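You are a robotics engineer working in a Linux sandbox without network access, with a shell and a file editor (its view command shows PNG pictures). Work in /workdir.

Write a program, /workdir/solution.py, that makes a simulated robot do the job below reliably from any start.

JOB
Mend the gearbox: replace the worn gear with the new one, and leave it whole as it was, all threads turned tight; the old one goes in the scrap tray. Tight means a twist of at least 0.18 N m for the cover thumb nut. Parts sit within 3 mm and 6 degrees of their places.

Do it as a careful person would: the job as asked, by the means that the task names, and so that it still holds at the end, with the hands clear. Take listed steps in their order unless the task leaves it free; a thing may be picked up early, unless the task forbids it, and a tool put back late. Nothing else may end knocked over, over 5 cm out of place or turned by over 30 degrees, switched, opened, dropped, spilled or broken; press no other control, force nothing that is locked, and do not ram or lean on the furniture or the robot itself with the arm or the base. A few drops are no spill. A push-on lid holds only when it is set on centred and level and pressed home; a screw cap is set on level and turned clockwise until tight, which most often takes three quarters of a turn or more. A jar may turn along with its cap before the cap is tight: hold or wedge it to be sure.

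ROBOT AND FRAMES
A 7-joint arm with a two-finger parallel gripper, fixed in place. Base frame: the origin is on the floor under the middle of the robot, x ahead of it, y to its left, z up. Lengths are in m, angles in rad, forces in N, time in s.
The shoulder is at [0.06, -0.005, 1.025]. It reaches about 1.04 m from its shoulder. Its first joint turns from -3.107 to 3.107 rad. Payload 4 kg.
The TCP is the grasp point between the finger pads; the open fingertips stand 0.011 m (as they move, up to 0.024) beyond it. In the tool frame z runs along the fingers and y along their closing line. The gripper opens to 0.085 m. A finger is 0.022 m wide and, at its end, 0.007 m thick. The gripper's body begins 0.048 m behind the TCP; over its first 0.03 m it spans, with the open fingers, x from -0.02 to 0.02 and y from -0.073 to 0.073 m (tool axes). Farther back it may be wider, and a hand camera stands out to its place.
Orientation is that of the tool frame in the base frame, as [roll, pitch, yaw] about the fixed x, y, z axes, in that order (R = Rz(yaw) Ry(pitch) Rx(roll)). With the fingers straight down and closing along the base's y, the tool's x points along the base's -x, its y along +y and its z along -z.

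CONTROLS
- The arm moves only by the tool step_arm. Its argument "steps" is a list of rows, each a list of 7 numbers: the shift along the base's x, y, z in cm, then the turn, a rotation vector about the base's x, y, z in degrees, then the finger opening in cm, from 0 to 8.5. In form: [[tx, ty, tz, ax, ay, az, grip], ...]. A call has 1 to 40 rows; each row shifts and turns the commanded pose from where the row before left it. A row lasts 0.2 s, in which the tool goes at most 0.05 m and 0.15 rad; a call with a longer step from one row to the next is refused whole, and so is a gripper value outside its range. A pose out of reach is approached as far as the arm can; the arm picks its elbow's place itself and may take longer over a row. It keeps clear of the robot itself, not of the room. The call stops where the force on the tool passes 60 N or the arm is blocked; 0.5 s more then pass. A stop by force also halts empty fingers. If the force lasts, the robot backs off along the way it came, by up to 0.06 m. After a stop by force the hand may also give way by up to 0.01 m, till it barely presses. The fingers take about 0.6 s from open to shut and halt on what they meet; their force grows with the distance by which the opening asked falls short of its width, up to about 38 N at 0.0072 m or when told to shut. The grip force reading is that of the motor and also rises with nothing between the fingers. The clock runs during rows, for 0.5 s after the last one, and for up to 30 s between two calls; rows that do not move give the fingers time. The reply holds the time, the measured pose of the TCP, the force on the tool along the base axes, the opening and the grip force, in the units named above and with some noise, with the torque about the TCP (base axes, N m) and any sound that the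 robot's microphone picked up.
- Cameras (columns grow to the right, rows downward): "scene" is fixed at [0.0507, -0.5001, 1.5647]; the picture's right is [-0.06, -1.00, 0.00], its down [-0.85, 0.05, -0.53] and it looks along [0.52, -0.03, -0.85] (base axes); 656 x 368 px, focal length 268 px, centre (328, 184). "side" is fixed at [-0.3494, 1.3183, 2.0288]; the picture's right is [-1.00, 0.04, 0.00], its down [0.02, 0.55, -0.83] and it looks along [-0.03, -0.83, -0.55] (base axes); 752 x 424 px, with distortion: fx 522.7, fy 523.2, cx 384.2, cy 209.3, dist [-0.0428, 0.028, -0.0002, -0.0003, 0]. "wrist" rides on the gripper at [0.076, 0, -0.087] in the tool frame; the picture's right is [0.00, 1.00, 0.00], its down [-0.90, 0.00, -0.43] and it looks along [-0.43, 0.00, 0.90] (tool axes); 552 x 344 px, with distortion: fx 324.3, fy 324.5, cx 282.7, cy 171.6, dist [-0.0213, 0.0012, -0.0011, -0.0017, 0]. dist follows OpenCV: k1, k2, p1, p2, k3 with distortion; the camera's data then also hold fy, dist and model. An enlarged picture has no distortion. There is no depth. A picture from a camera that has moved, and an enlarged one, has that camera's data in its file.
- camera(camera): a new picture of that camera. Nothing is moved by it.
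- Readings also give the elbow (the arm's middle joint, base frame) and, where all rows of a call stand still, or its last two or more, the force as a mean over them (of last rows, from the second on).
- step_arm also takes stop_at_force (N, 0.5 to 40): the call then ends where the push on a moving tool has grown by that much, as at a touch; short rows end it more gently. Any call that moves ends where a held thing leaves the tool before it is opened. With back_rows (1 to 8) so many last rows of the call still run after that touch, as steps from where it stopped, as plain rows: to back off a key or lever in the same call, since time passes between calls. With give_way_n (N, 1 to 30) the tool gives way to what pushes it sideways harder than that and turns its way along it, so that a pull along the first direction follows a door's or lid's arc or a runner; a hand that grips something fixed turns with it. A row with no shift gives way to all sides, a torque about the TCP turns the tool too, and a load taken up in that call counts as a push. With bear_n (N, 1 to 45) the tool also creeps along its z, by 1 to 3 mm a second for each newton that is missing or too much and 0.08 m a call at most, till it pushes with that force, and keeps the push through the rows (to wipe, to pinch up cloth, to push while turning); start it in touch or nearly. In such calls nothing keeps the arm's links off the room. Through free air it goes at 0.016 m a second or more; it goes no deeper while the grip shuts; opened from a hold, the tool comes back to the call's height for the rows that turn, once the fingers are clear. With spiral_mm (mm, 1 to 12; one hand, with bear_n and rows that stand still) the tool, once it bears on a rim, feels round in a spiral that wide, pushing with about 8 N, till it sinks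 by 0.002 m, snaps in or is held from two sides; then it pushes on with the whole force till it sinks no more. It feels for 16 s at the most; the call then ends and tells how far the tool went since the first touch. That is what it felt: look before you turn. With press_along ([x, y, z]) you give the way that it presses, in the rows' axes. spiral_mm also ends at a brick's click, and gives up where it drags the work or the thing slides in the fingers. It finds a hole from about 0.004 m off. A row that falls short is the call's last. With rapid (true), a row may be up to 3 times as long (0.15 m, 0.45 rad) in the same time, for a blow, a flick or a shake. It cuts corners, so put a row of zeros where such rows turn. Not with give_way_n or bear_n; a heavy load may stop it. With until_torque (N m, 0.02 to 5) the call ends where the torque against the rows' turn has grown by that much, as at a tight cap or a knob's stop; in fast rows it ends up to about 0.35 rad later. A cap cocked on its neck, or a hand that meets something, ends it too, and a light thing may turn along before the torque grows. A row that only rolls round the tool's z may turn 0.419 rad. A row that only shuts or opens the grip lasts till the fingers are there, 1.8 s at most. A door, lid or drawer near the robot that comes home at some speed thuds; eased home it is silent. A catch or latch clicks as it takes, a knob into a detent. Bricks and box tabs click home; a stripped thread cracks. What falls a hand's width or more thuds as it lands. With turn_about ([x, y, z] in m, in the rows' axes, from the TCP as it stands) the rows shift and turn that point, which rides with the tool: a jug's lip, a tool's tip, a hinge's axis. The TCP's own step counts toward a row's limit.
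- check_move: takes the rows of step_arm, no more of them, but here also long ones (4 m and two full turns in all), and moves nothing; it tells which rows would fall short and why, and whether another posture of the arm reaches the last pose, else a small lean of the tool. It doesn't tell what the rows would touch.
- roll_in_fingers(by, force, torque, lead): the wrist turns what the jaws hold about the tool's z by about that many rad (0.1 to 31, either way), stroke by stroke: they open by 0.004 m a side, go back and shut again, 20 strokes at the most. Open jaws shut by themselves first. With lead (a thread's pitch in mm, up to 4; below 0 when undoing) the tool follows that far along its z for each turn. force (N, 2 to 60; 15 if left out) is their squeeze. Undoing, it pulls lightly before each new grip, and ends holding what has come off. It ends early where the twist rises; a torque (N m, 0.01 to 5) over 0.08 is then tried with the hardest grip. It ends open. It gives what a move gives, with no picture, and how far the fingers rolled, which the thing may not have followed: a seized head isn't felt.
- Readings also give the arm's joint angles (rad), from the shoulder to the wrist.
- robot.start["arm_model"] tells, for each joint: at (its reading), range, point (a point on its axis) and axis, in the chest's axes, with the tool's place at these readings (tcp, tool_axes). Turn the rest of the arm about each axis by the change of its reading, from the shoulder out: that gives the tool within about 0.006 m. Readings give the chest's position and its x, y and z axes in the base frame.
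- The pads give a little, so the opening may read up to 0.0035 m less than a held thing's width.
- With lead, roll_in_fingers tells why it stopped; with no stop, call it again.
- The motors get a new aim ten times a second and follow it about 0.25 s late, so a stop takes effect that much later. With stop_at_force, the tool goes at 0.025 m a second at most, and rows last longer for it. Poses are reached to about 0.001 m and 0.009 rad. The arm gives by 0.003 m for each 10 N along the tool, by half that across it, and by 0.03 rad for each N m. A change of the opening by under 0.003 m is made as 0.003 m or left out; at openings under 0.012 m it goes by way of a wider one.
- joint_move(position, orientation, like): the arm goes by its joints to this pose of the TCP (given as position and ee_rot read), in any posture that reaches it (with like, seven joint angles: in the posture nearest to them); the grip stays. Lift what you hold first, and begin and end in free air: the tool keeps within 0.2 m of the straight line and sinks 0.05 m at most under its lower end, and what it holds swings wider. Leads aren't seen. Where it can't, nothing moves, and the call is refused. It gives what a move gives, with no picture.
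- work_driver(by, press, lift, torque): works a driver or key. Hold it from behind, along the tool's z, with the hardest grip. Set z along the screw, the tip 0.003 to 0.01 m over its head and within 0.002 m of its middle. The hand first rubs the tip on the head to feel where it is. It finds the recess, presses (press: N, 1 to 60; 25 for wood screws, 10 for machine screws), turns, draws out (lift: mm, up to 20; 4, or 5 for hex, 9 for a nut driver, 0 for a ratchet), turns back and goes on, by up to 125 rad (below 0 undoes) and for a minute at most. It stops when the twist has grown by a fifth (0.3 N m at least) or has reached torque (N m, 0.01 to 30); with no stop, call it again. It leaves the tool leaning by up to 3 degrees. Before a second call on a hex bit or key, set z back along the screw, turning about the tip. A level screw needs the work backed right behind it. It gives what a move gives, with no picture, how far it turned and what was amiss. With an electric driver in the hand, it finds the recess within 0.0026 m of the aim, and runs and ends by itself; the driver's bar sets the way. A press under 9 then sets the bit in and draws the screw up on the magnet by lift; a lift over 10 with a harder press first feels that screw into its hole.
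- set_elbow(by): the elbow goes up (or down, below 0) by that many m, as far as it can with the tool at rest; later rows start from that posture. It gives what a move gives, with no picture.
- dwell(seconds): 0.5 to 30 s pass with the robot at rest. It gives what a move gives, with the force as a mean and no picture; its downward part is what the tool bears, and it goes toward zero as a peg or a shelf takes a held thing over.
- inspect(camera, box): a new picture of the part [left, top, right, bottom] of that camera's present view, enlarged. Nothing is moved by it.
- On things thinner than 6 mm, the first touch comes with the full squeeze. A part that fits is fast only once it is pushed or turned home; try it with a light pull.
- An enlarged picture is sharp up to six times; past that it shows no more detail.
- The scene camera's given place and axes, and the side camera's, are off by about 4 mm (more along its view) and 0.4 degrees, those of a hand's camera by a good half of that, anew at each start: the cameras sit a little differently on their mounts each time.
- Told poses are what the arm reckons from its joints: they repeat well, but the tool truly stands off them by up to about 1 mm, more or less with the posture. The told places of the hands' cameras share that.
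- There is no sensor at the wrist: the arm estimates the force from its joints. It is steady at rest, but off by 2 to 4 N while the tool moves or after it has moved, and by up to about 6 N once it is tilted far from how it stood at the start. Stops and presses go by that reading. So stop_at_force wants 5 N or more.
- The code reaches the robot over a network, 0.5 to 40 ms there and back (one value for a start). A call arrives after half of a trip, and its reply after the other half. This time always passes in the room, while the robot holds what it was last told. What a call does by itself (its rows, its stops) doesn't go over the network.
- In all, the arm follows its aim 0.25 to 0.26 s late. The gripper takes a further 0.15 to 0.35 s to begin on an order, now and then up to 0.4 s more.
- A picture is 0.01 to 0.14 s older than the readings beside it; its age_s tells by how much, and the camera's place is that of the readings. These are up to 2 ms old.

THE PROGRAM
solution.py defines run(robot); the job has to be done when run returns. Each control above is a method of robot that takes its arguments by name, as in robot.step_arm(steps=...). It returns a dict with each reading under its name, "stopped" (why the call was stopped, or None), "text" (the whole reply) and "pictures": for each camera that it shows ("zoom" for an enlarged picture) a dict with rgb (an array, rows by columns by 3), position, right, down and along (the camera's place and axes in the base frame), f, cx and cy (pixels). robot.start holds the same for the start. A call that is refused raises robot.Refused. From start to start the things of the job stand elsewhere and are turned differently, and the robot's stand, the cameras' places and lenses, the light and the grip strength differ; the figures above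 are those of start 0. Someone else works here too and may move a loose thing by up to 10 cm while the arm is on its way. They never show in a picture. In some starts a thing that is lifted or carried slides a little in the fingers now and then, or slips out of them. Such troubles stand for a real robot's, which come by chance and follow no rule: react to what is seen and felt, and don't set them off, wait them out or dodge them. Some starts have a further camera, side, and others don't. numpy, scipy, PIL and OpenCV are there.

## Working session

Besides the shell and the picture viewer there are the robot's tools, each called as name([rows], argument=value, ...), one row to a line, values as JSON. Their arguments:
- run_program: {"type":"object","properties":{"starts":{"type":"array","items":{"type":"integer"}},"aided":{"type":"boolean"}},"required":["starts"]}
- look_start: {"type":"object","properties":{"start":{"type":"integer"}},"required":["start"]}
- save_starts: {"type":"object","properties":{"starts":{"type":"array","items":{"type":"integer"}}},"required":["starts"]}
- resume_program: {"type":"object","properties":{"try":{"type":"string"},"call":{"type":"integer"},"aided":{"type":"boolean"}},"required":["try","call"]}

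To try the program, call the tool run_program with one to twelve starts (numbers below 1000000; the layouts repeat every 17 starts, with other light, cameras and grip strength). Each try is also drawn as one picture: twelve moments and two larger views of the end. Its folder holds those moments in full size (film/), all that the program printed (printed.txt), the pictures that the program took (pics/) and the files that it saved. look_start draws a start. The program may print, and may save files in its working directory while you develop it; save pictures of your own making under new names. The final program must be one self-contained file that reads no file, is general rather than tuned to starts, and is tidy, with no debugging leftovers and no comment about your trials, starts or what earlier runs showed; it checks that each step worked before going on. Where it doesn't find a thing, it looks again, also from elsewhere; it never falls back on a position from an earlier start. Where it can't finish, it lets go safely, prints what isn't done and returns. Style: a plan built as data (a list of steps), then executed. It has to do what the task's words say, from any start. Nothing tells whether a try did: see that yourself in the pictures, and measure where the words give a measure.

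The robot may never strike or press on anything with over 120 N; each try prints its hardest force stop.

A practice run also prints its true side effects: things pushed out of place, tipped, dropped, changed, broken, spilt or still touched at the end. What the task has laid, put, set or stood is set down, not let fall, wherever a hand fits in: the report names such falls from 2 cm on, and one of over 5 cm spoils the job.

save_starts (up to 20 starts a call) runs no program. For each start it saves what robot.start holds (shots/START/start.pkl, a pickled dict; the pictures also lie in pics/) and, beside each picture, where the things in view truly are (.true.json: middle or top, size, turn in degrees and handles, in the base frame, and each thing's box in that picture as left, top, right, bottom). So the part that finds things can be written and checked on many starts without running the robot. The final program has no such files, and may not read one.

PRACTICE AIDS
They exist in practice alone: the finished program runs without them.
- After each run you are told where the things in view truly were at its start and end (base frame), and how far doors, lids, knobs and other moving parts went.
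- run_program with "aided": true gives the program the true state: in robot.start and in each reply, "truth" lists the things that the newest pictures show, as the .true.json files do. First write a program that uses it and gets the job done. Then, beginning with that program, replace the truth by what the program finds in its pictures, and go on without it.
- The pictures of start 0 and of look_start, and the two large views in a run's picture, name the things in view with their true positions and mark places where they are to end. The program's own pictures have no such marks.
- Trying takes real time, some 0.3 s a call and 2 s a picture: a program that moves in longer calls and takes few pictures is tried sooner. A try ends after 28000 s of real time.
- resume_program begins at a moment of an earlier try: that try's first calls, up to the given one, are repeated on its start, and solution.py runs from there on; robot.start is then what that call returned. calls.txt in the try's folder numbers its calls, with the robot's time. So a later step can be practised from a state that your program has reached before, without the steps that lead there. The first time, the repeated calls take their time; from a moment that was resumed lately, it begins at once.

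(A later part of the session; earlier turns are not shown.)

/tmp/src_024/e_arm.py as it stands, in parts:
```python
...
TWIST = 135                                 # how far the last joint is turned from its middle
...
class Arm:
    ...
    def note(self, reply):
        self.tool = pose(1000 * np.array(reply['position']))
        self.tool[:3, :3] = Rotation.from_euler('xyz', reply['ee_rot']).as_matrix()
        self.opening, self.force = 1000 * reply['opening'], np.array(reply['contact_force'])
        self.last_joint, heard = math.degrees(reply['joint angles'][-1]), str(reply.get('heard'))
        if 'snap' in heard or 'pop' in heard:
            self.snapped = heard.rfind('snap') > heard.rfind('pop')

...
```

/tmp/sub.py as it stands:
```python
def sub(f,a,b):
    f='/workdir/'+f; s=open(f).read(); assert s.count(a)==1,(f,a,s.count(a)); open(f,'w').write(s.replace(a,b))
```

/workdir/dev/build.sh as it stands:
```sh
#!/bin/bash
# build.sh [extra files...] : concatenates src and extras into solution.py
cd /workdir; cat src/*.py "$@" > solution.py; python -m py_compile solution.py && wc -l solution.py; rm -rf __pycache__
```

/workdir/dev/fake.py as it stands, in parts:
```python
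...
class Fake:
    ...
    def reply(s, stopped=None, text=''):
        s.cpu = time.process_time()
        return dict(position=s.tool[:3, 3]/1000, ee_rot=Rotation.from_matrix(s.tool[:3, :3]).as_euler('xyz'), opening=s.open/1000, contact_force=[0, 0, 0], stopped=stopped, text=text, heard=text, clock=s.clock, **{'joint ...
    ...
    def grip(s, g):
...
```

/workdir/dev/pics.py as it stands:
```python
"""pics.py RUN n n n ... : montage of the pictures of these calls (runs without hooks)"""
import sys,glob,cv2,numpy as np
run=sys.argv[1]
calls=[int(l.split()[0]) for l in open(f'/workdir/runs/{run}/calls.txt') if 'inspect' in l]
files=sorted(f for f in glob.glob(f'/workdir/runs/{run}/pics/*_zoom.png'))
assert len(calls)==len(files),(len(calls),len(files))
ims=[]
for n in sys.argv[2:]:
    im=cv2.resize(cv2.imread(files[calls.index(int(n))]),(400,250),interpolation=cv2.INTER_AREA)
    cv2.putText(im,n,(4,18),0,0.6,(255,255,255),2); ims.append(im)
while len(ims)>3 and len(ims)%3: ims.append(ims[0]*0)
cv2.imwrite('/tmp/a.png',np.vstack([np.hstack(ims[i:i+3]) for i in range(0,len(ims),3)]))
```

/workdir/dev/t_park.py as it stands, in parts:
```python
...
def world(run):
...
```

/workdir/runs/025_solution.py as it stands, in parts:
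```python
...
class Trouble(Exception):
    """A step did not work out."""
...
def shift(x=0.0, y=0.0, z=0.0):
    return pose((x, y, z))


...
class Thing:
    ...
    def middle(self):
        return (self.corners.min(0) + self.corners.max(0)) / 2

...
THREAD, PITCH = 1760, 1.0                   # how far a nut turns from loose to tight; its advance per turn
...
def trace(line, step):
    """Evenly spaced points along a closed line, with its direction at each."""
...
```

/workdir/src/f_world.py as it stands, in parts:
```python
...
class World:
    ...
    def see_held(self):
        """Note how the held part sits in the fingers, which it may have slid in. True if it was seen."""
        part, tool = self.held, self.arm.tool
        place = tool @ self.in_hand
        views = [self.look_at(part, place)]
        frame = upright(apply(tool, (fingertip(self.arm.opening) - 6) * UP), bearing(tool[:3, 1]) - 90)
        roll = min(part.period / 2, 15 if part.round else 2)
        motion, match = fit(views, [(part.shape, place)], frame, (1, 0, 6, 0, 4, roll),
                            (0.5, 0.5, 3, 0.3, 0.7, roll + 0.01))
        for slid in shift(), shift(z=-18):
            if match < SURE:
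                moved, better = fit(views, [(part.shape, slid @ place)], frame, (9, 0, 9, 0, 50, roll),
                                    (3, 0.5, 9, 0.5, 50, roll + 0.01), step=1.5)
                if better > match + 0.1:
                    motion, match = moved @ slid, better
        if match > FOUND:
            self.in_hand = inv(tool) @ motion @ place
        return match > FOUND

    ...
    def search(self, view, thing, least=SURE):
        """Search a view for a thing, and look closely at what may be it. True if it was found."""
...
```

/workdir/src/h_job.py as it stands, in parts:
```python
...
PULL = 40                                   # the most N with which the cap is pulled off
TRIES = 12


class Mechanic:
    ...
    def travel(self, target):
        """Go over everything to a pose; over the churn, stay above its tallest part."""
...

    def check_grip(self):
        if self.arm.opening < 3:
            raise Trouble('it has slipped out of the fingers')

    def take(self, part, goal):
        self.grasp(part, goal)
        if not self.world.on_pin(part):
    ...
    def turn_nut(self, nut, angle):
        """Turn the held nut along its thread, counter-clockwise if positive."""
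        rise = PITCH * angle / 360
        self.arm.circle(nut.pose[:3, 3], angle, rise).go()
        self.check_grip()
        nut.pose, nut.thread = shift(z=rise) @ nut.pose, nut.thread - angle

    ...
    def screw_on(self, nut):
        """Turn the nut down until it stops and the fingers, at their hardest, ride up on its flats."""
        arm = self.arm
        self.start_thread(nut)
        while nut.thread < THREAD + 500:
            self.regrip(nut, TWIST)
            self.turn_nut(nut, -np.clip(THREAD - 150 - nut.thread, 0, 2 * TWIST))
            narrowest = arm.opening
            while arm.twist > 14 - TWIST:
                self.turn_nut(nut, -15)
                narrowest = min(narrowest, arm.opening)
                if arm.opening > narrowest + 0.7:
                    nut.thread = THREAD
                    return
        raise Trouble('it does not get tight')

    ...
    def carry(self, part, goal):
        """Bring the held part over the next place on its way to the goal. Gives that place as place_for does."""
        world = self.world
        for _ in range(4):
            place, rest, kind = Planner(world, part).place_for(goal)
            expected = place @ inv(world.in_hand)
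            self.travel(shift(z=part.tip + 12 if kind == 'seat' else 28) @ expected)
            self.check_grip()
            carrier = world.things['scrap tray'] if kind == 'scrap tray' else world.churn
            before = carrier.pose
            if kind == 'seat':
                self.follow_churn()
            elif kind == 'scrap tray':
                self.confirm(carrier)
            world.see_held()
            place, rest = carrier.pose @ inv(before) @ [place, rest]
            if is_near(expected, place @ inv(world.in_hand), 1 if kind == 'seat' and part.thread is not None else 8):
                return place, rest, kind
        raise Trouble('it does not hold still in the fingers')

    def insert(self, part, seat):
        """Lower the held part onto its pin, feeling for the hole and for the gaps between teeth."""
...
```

```bash
cd /workdir; cat > /tmp/tq.py <<'EOF'
import re,glob,numpy as np
for f in sorted(glob.glob('runs/024_start*/trace.txt')):
    L=open(f).read().split('\n'); out=[]
    for i,l in enumerate(L):
        if re.search(r' release \w+ thumb nut',l) and ' step ' in L[i-1] and 'lower' not in L[i-1]:
            rows=[]
            for k in range(i-1,0,-1):
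                m=re.search(r'step (\d+) .* T (\S+) o (\S+)',L[k])
                if not m or int(m[1])>3: break
                rows.append((float(m[2]),float(m[3])))
            rows=rows[::-1]
            out.append(' '.join(f'{t:+.2f}' for t,o in rows[-6:])+f' | o {rows[-1][1]-min(o for t,o in rows):.1f} n{len(rows)}')
    print(f[9:17],' || '.join(out))
EOF
python /tmp/tq.py
```

```text
start112 -0.08 -0.14 -0.13 +0.04 +0.46 +0.45 | o 2.3 n12 || -0.13 -0.05 -0.18 +0.41 +0.44 +0.15 | o 2.3 n10
start113 +0.01 +0.08 +0.03 +0.35 +0.62 +0.18 | o 1.5 n10 || -0.02 -0.07 +0.08 +0.43 +0.62 +0.36 | o 1.9 n11
start114 +0.13 +0.02 +0.19 +0.17 +0.45 +0.41 | o 1.6 n10 || +0.04 +0.09 +0.01 +0.21 +0.32 +0.45 | o 1.2 n10
start115 +0.14 -0.03 -0.05 +0.22 +0.31 +0.28 | o 2.1 n10 || -0.12 -0.06 -0.12 +0.09 +0.18 +0.36 | o 1.0 n10
start116 +0.04 -0.05 +0.04 +0.19 +0.29 +0.24 | o 1.5 n10 || -0.01 -0.02 +0.03 +0.13 +0.33 +0.50 | o 1.1 n10
start117 +0.09 +0.08 +0.13 +0.25 +0.41 +0.67 | o 1.2 n10 || +0.22 +0.19 +0.17 +0.41 +0.55 +0.52 | o 1.5 n10
start118 +0.01 -0.11 +0.09 +0.06 +0.33 +0.41 | o 0.8 n10 || +0.00 +0.10 -0.08 +0.03 +0.37 +0.63 | o 1.3 n11
start119 +0.18 +0.12 +0.14 +0.19 +0.41 +0.50 | o 1.2 n10 || +0.18 +0.14 +0.08 +0.21 +0.49 +0.48 | o 1.2 n9
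start120 +0.12 +0.20 +0.02 +0.09 +0.37 +0.38 | o 1.6 n10 || +0.09 +0.02 -0.04 +0.08 +0.45 +0.53 | o 1.2 n10
start124 -0.01 +0.07 +0.21 +0.29 +0.59 +0.39 | o 1.5 n10 || +0.25 -0.10 +0.54 +0.08 | o 1.4 n4
start127 +0.18 +0.14 +0.11 +0.21 +0.33 +0.39 | o 1.1 n11 || +0.10 +0.03 -0.05 +0.17 +0.27 +0.56 | o 0.8 n10
start128 +0.07 +0.04 -0.21 +0.01 +0.32 +0.58 | o 0.9 n11 || -0.05 -0.05 +0.03 +0.10 +0.33 +0.39 | o 1.3 n10
```

```bash
cd /workdir; cat > /tmp/tq2.py <<'EOF'
import re,glob,numpy as np
R=[]
for f in sorted(glob.glob('runs/02[34]_start*/trace.txt')):
    L=open(f).read().split('\n')
    for i,l in enumerate(L):
        if ' start_thread ' in l and 'TROUBLE' not in l:
            rows=[]
            for k in range(i+1,len(L)):
                m=re.search(r'step (\d+) .* T (\S+) o (\S+)',L[k])
                if not m: break
                if 'stop_at' not in L[k]: rows.append((int(m[1]),float(m[2]),float(m[3])))
            if 'release' not in L[k]: continue
            T=np.array([r[1] for r in rows]); long=[r[1] for r in rows if r[0]>3]; short=[r[1] for r in rows if r[0]<=3]
            R.append((np.median(long),np.median(short[:-3]) if len(short)>3 else np.nan,max(T[-3:])-np.median(T),max(T[-3:])-np.median(T[:6]), max(T[:-3])-np.median(T), len(long),len(short)))
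R=np.array(R); np.set_printoptions(precision=2,suppress=True,linewidth=160)
print(len(R)); print('long-short',np.nanmean(R[:,0]-R[:,1]),np.nanstd(R[:,0]-R[:,1]))
print('rise vs all',np.sort(R[:,2])); print('rise vs first6',np.sort(R[:,3])[:10]); print('idle peak',np.sort(R[:,4])[-8:]); print(R[:,5].min(),R[:,6].min())
EOF
python /tmp/tq2.py
```

```text
24
long-short -0.019583333333333338 0.049642821457107196
rise vs all [0.24 0.26 0.29 0.3  0.35 0.36 0.38 0.39 0.39 0.4  0.4  0.4  0.46 0.48 0.5  0.51 0.52 0.52 0.53 0.54 0.58 0.59 0.6  0.63]
rise vs first6 [0.24 0.28 0.29 0.36 0.37 0.37 0.39 0.42 0.43 0.43]
idle peak [0.13 0.13 0.13 0.14 0.14 0.19 0.22 0.5 ]
7.0 9.0
```

```bash
cd /workdir; cat > /tmp/e3.py <<'EOF'
import sys; sys.path.insert(0,'/tmp')
from sub import sub
sub('src/f_world.py', "        for slid in shift(), shift(z=-18):\n", "        for slid in shift(), shift(z=-14), shift(z=-28):\n")
sub('src/e_arm.py', """        self.opening, self.force = 1000 * reply['opening'], np.array(reply['contact_force'])
""", """        self.opening = 1000 * reply['opening']
        self.force, self.torque = np.array(reply['contact_force']), np.array(reply['wrist_torque'])
""")
sub('src/h_job.py', """TRIES = 12
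""", """TIGHT = 0.23                                # N m: the twist asked for, with some to spare for the reading's noise
TRIES = 12
""")
sub('src/h_job.py', '''        """Turn the nut down until it stops and the fingers, at their hardest, ride up on its flats."""
        arm = self.arm
''', '''        """Turn the nut down until the fingers, at their hardest, ride up on its flats and the twist shows it tight."""
        arm, torques, stuck = self.arm, [], False
''')
sub('src/h_job.py', """            narrowest = arm.opening
            while arm.twist > 14 - TWIST:
                self.turn_nut(nut, -15)
                narrowest = min(narrowest, arm.opening)
                if arm.opening > narrowest + 0.7:
                    nut.thread = THREAD
                    return
""", """            torques.append(arm.torque[2])
            narrowest = arm.opening
            while arm.twist > 14 - TWIST:
                self.turn_nut(nut, -15)
                torques.append(arm.torque[2])
                narrowest = min(narrowest, arm.opening)
                stuck |= arm.opening > narrowest + 0.7
                rise = max(torques[-3:]) - np.median(torques[:6])
                if stuck and rise > TIGHT:
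                    print(f'{nut.name}: tight at {rise:.2f} N m')
                    nut.thread = THREAD
                    return
""")
sub('src/h_job.py', """    def check_grip(self):
        if self.arm.opening < 3:
            raise Trouble('it has slipped out of the fingers')
""", """    def check_grip(self):
        if self.arm.opening < 3:
            raise Trouble('it has slipped out of the fingers')
        if self.arm.opening < self.world.grip.width - 4:
            self.world.grip = replace(self.world.grip, firm=False)
""")
sub('src/h_job.py', """            self.travel(shift(z=part.tip + 12 if kind == 'seat' else 28) @ expected)
""", """            self.travel(shift(z=part.tip + 12 if kind == 'seat' else max(28, part.middle[2] + 5)) @ expected)
""")
EOF
python /tmp/e3.py; awk 'length>120{print FILENAME": "FNR": "length}' src/*.py; export OMP_NUM_THREADS=1 OPENBLAS_NUM_THREADS=1; python /tmp/t116.py | tail -3; grep -n "wrist_torque" dev/fake.py | cut -c1-260; awk '$2>575 && $2<660' runs/025_start1001/calls.txt | awk '{printf "%s:%s:%s ", $1,$2,substr($4,1,1)}'
```

```text
True [(0.27, 0.1), (0.39, 0.4), (0.71, 0.3)] [-0.  0. 59.] [ 1.2  0.4 88.3] [-0.5  0.6  0. ]
True [(0.3, 0.1), (0.36, 0.4), (0.72, 0.3)] [-0.  0. 59.] [ 1.5 -0.5 87.4] [-0.5  0.9  0. ]
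True [(0.28, 0.1), (0.34, 0.4), (0.35, 0.3), (0.52, 0.4)] [-0.  0. 59.] [ 1.6  0.9 89.6] [ 1.  -1.6  0. ]
237:579.7:s 238:579.7:i 239:582.1:s 240:583.4:s 241:584.3:s 242:592.2:s 243:592.3:i 244:592.6:i 245:593.8:s 246:595.7:s 247:597.2:s 248:604.7:s 249:605.6:s 250:606.7:s 251:614.9:s 252:614.9:i 253:615.1:i 254:641.9:s 255:641.9:i 256:643.6:s 257:645.6:s 258:647.3:s 259:647.3:i 260:652.8:s 261:652.8:i 262:655.4:s 263:656.5:s 264:657.4:s 
```

```bash
cd /workdir; python dev/pics.py 025_start1001 243 244 252 253 255 259; grep -n "def reply" -A8 dev/fake.py | cut -c1-240; grep -n "thread" dev/fake.py | cut -c1-220
```

```text
66:    def reply(s, stopped=None, text=''):
67-        s.cpu = time.process_time()
68-        return dict(position=s.tool[:3, 3]/1000, ee_rot=Rotation.from_matrix(s.tool[:3, :3]).as_euler('xyz'), opening=s.open/1000, contact_force=[0, 0, 0], stopped=stopped, text=text, heard=text, clock=s.clock, **{'joint angles': [0]*6 +
69-    def tick(s):
70-        s.calls += 1; d = time.process_time() - s.cpu; s.compute += d; s.clock += d
71-    def inspect(s, camera, box):
72-        s.tick(); s.pics += 1
73-        lens = s.start['pictures'][camera]; size = lens['rgb'].shape[1::-1]; k = size[0]/(box[2] - box[0])
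74-        assert 0 <= box[0] < box[2] <= size[0] and 0 <= box[1] < box[3] <= size[1], box
88:            good = norm(off[:2]) < (3 if spiral or p.thread is not None else 1.0) or off[2] < p.mouth - 1
90:            if p.thread is not None: floor = 5*(1 - p.thread/THREAD)
109:                        s.held, s.open = p, h.width - (p.thread is not None); s.rel = shift(y=-c[1]) @ inv(s.tool) @ p.pose; s.z0 = s.tool[:3, 3].copy(); s.counted = False
146:                    if p.thread is not None and norm(off[:2]) < 3 and off[2] < 7:
147:                        p.thread = max(0, p.thread - tn[2]/n)
148:                        if p.thread > THREAD: p.thread = THREAD; s.open = 26.9
149:                        if p.thread > 0 and off[2] > 5*(1 - p.thread/THREAD) + 1 and stop_at_force: return s.reply('force')
169:            if p.holds: o = inv(s.t['scrap tray'].pose if 'worn' in n else s.C @ pose(p.seat)) @ p.pose; print('  ', n, o[:3, 3], turn_of(o), p.thread)
```

View /tmp/a.png

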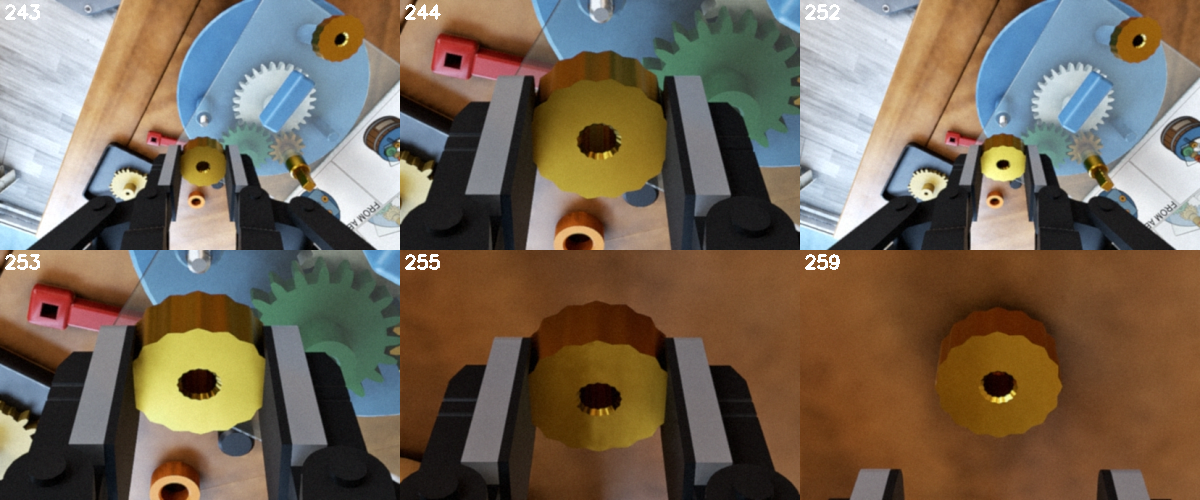

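```bash
cd /workdir; export OMP_NUM_THREADS=1 OPENBLAS_NUM_THREADS=1; sed -i 's/contact_force=\[0, 0, 0\], stopped/contact_force=[0, 0, 0], wrist_torque=[0, 0, 0.4*(s.open == 26.9)], stopped/' dev/fake.py; timeout 560 python -u dev/fake.py 8 2>&1 | grep -v "^Done" | tail -16 | cut -c1-120; dev/build.sh; cp solution.py runs/026_solution.py
```

```text
   t=602 cpu=42 release collar [ 30.13  34.84 153.14] 0 tilt 0 lean 0 twist -61
   t=622 cpu=43 release crank [ 30.09  34.82 165.72] 0 tilt 0 lean 0 twist -77
   t=643 cpu=45 release cap [ 30.09  34.86 176.61] 0 tilt 0 lean 0 twist 14
   FAKE: press at [ 0.   -0.78 16.5 ] [-0.02 -0.01  0.  ]
clock 662 compute 47 calls 329 pics 107
   new gear [ 0.08  0.01 -0.  ] [0. 0. 0.] None
   worn gear [-0.07  0.14  4.09] [ -0.   -0.  -27.1] None
   green gear [-0.18 -0.23  0.  ] [-0.  -0.  -0.1] None
   pinion [-0.01 -0.29 -0.  ] [-0.  0. -0.] None
   cover [0.05 0.01 0.  ] [ 0.   0.  -0.1] None
   left nut [-0.02  0.02  0.  ] [   0.     0.  -174.9] 1760
   front nut [ 0.09 -0.14  0.  ] [  -0.    -0.  -141.7] 1760
   collar [ 0.   -0.33 -0.  ] [ 0.   0.  -0.1] None
   crank [-0.15 -0.36 -0.04] [-0.01 -3.   -0.21] None
   cap [ 0.12 -0.4  -0.  ] [-0.  0. -0.] None
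peak MB 217
1960 solution.py
```

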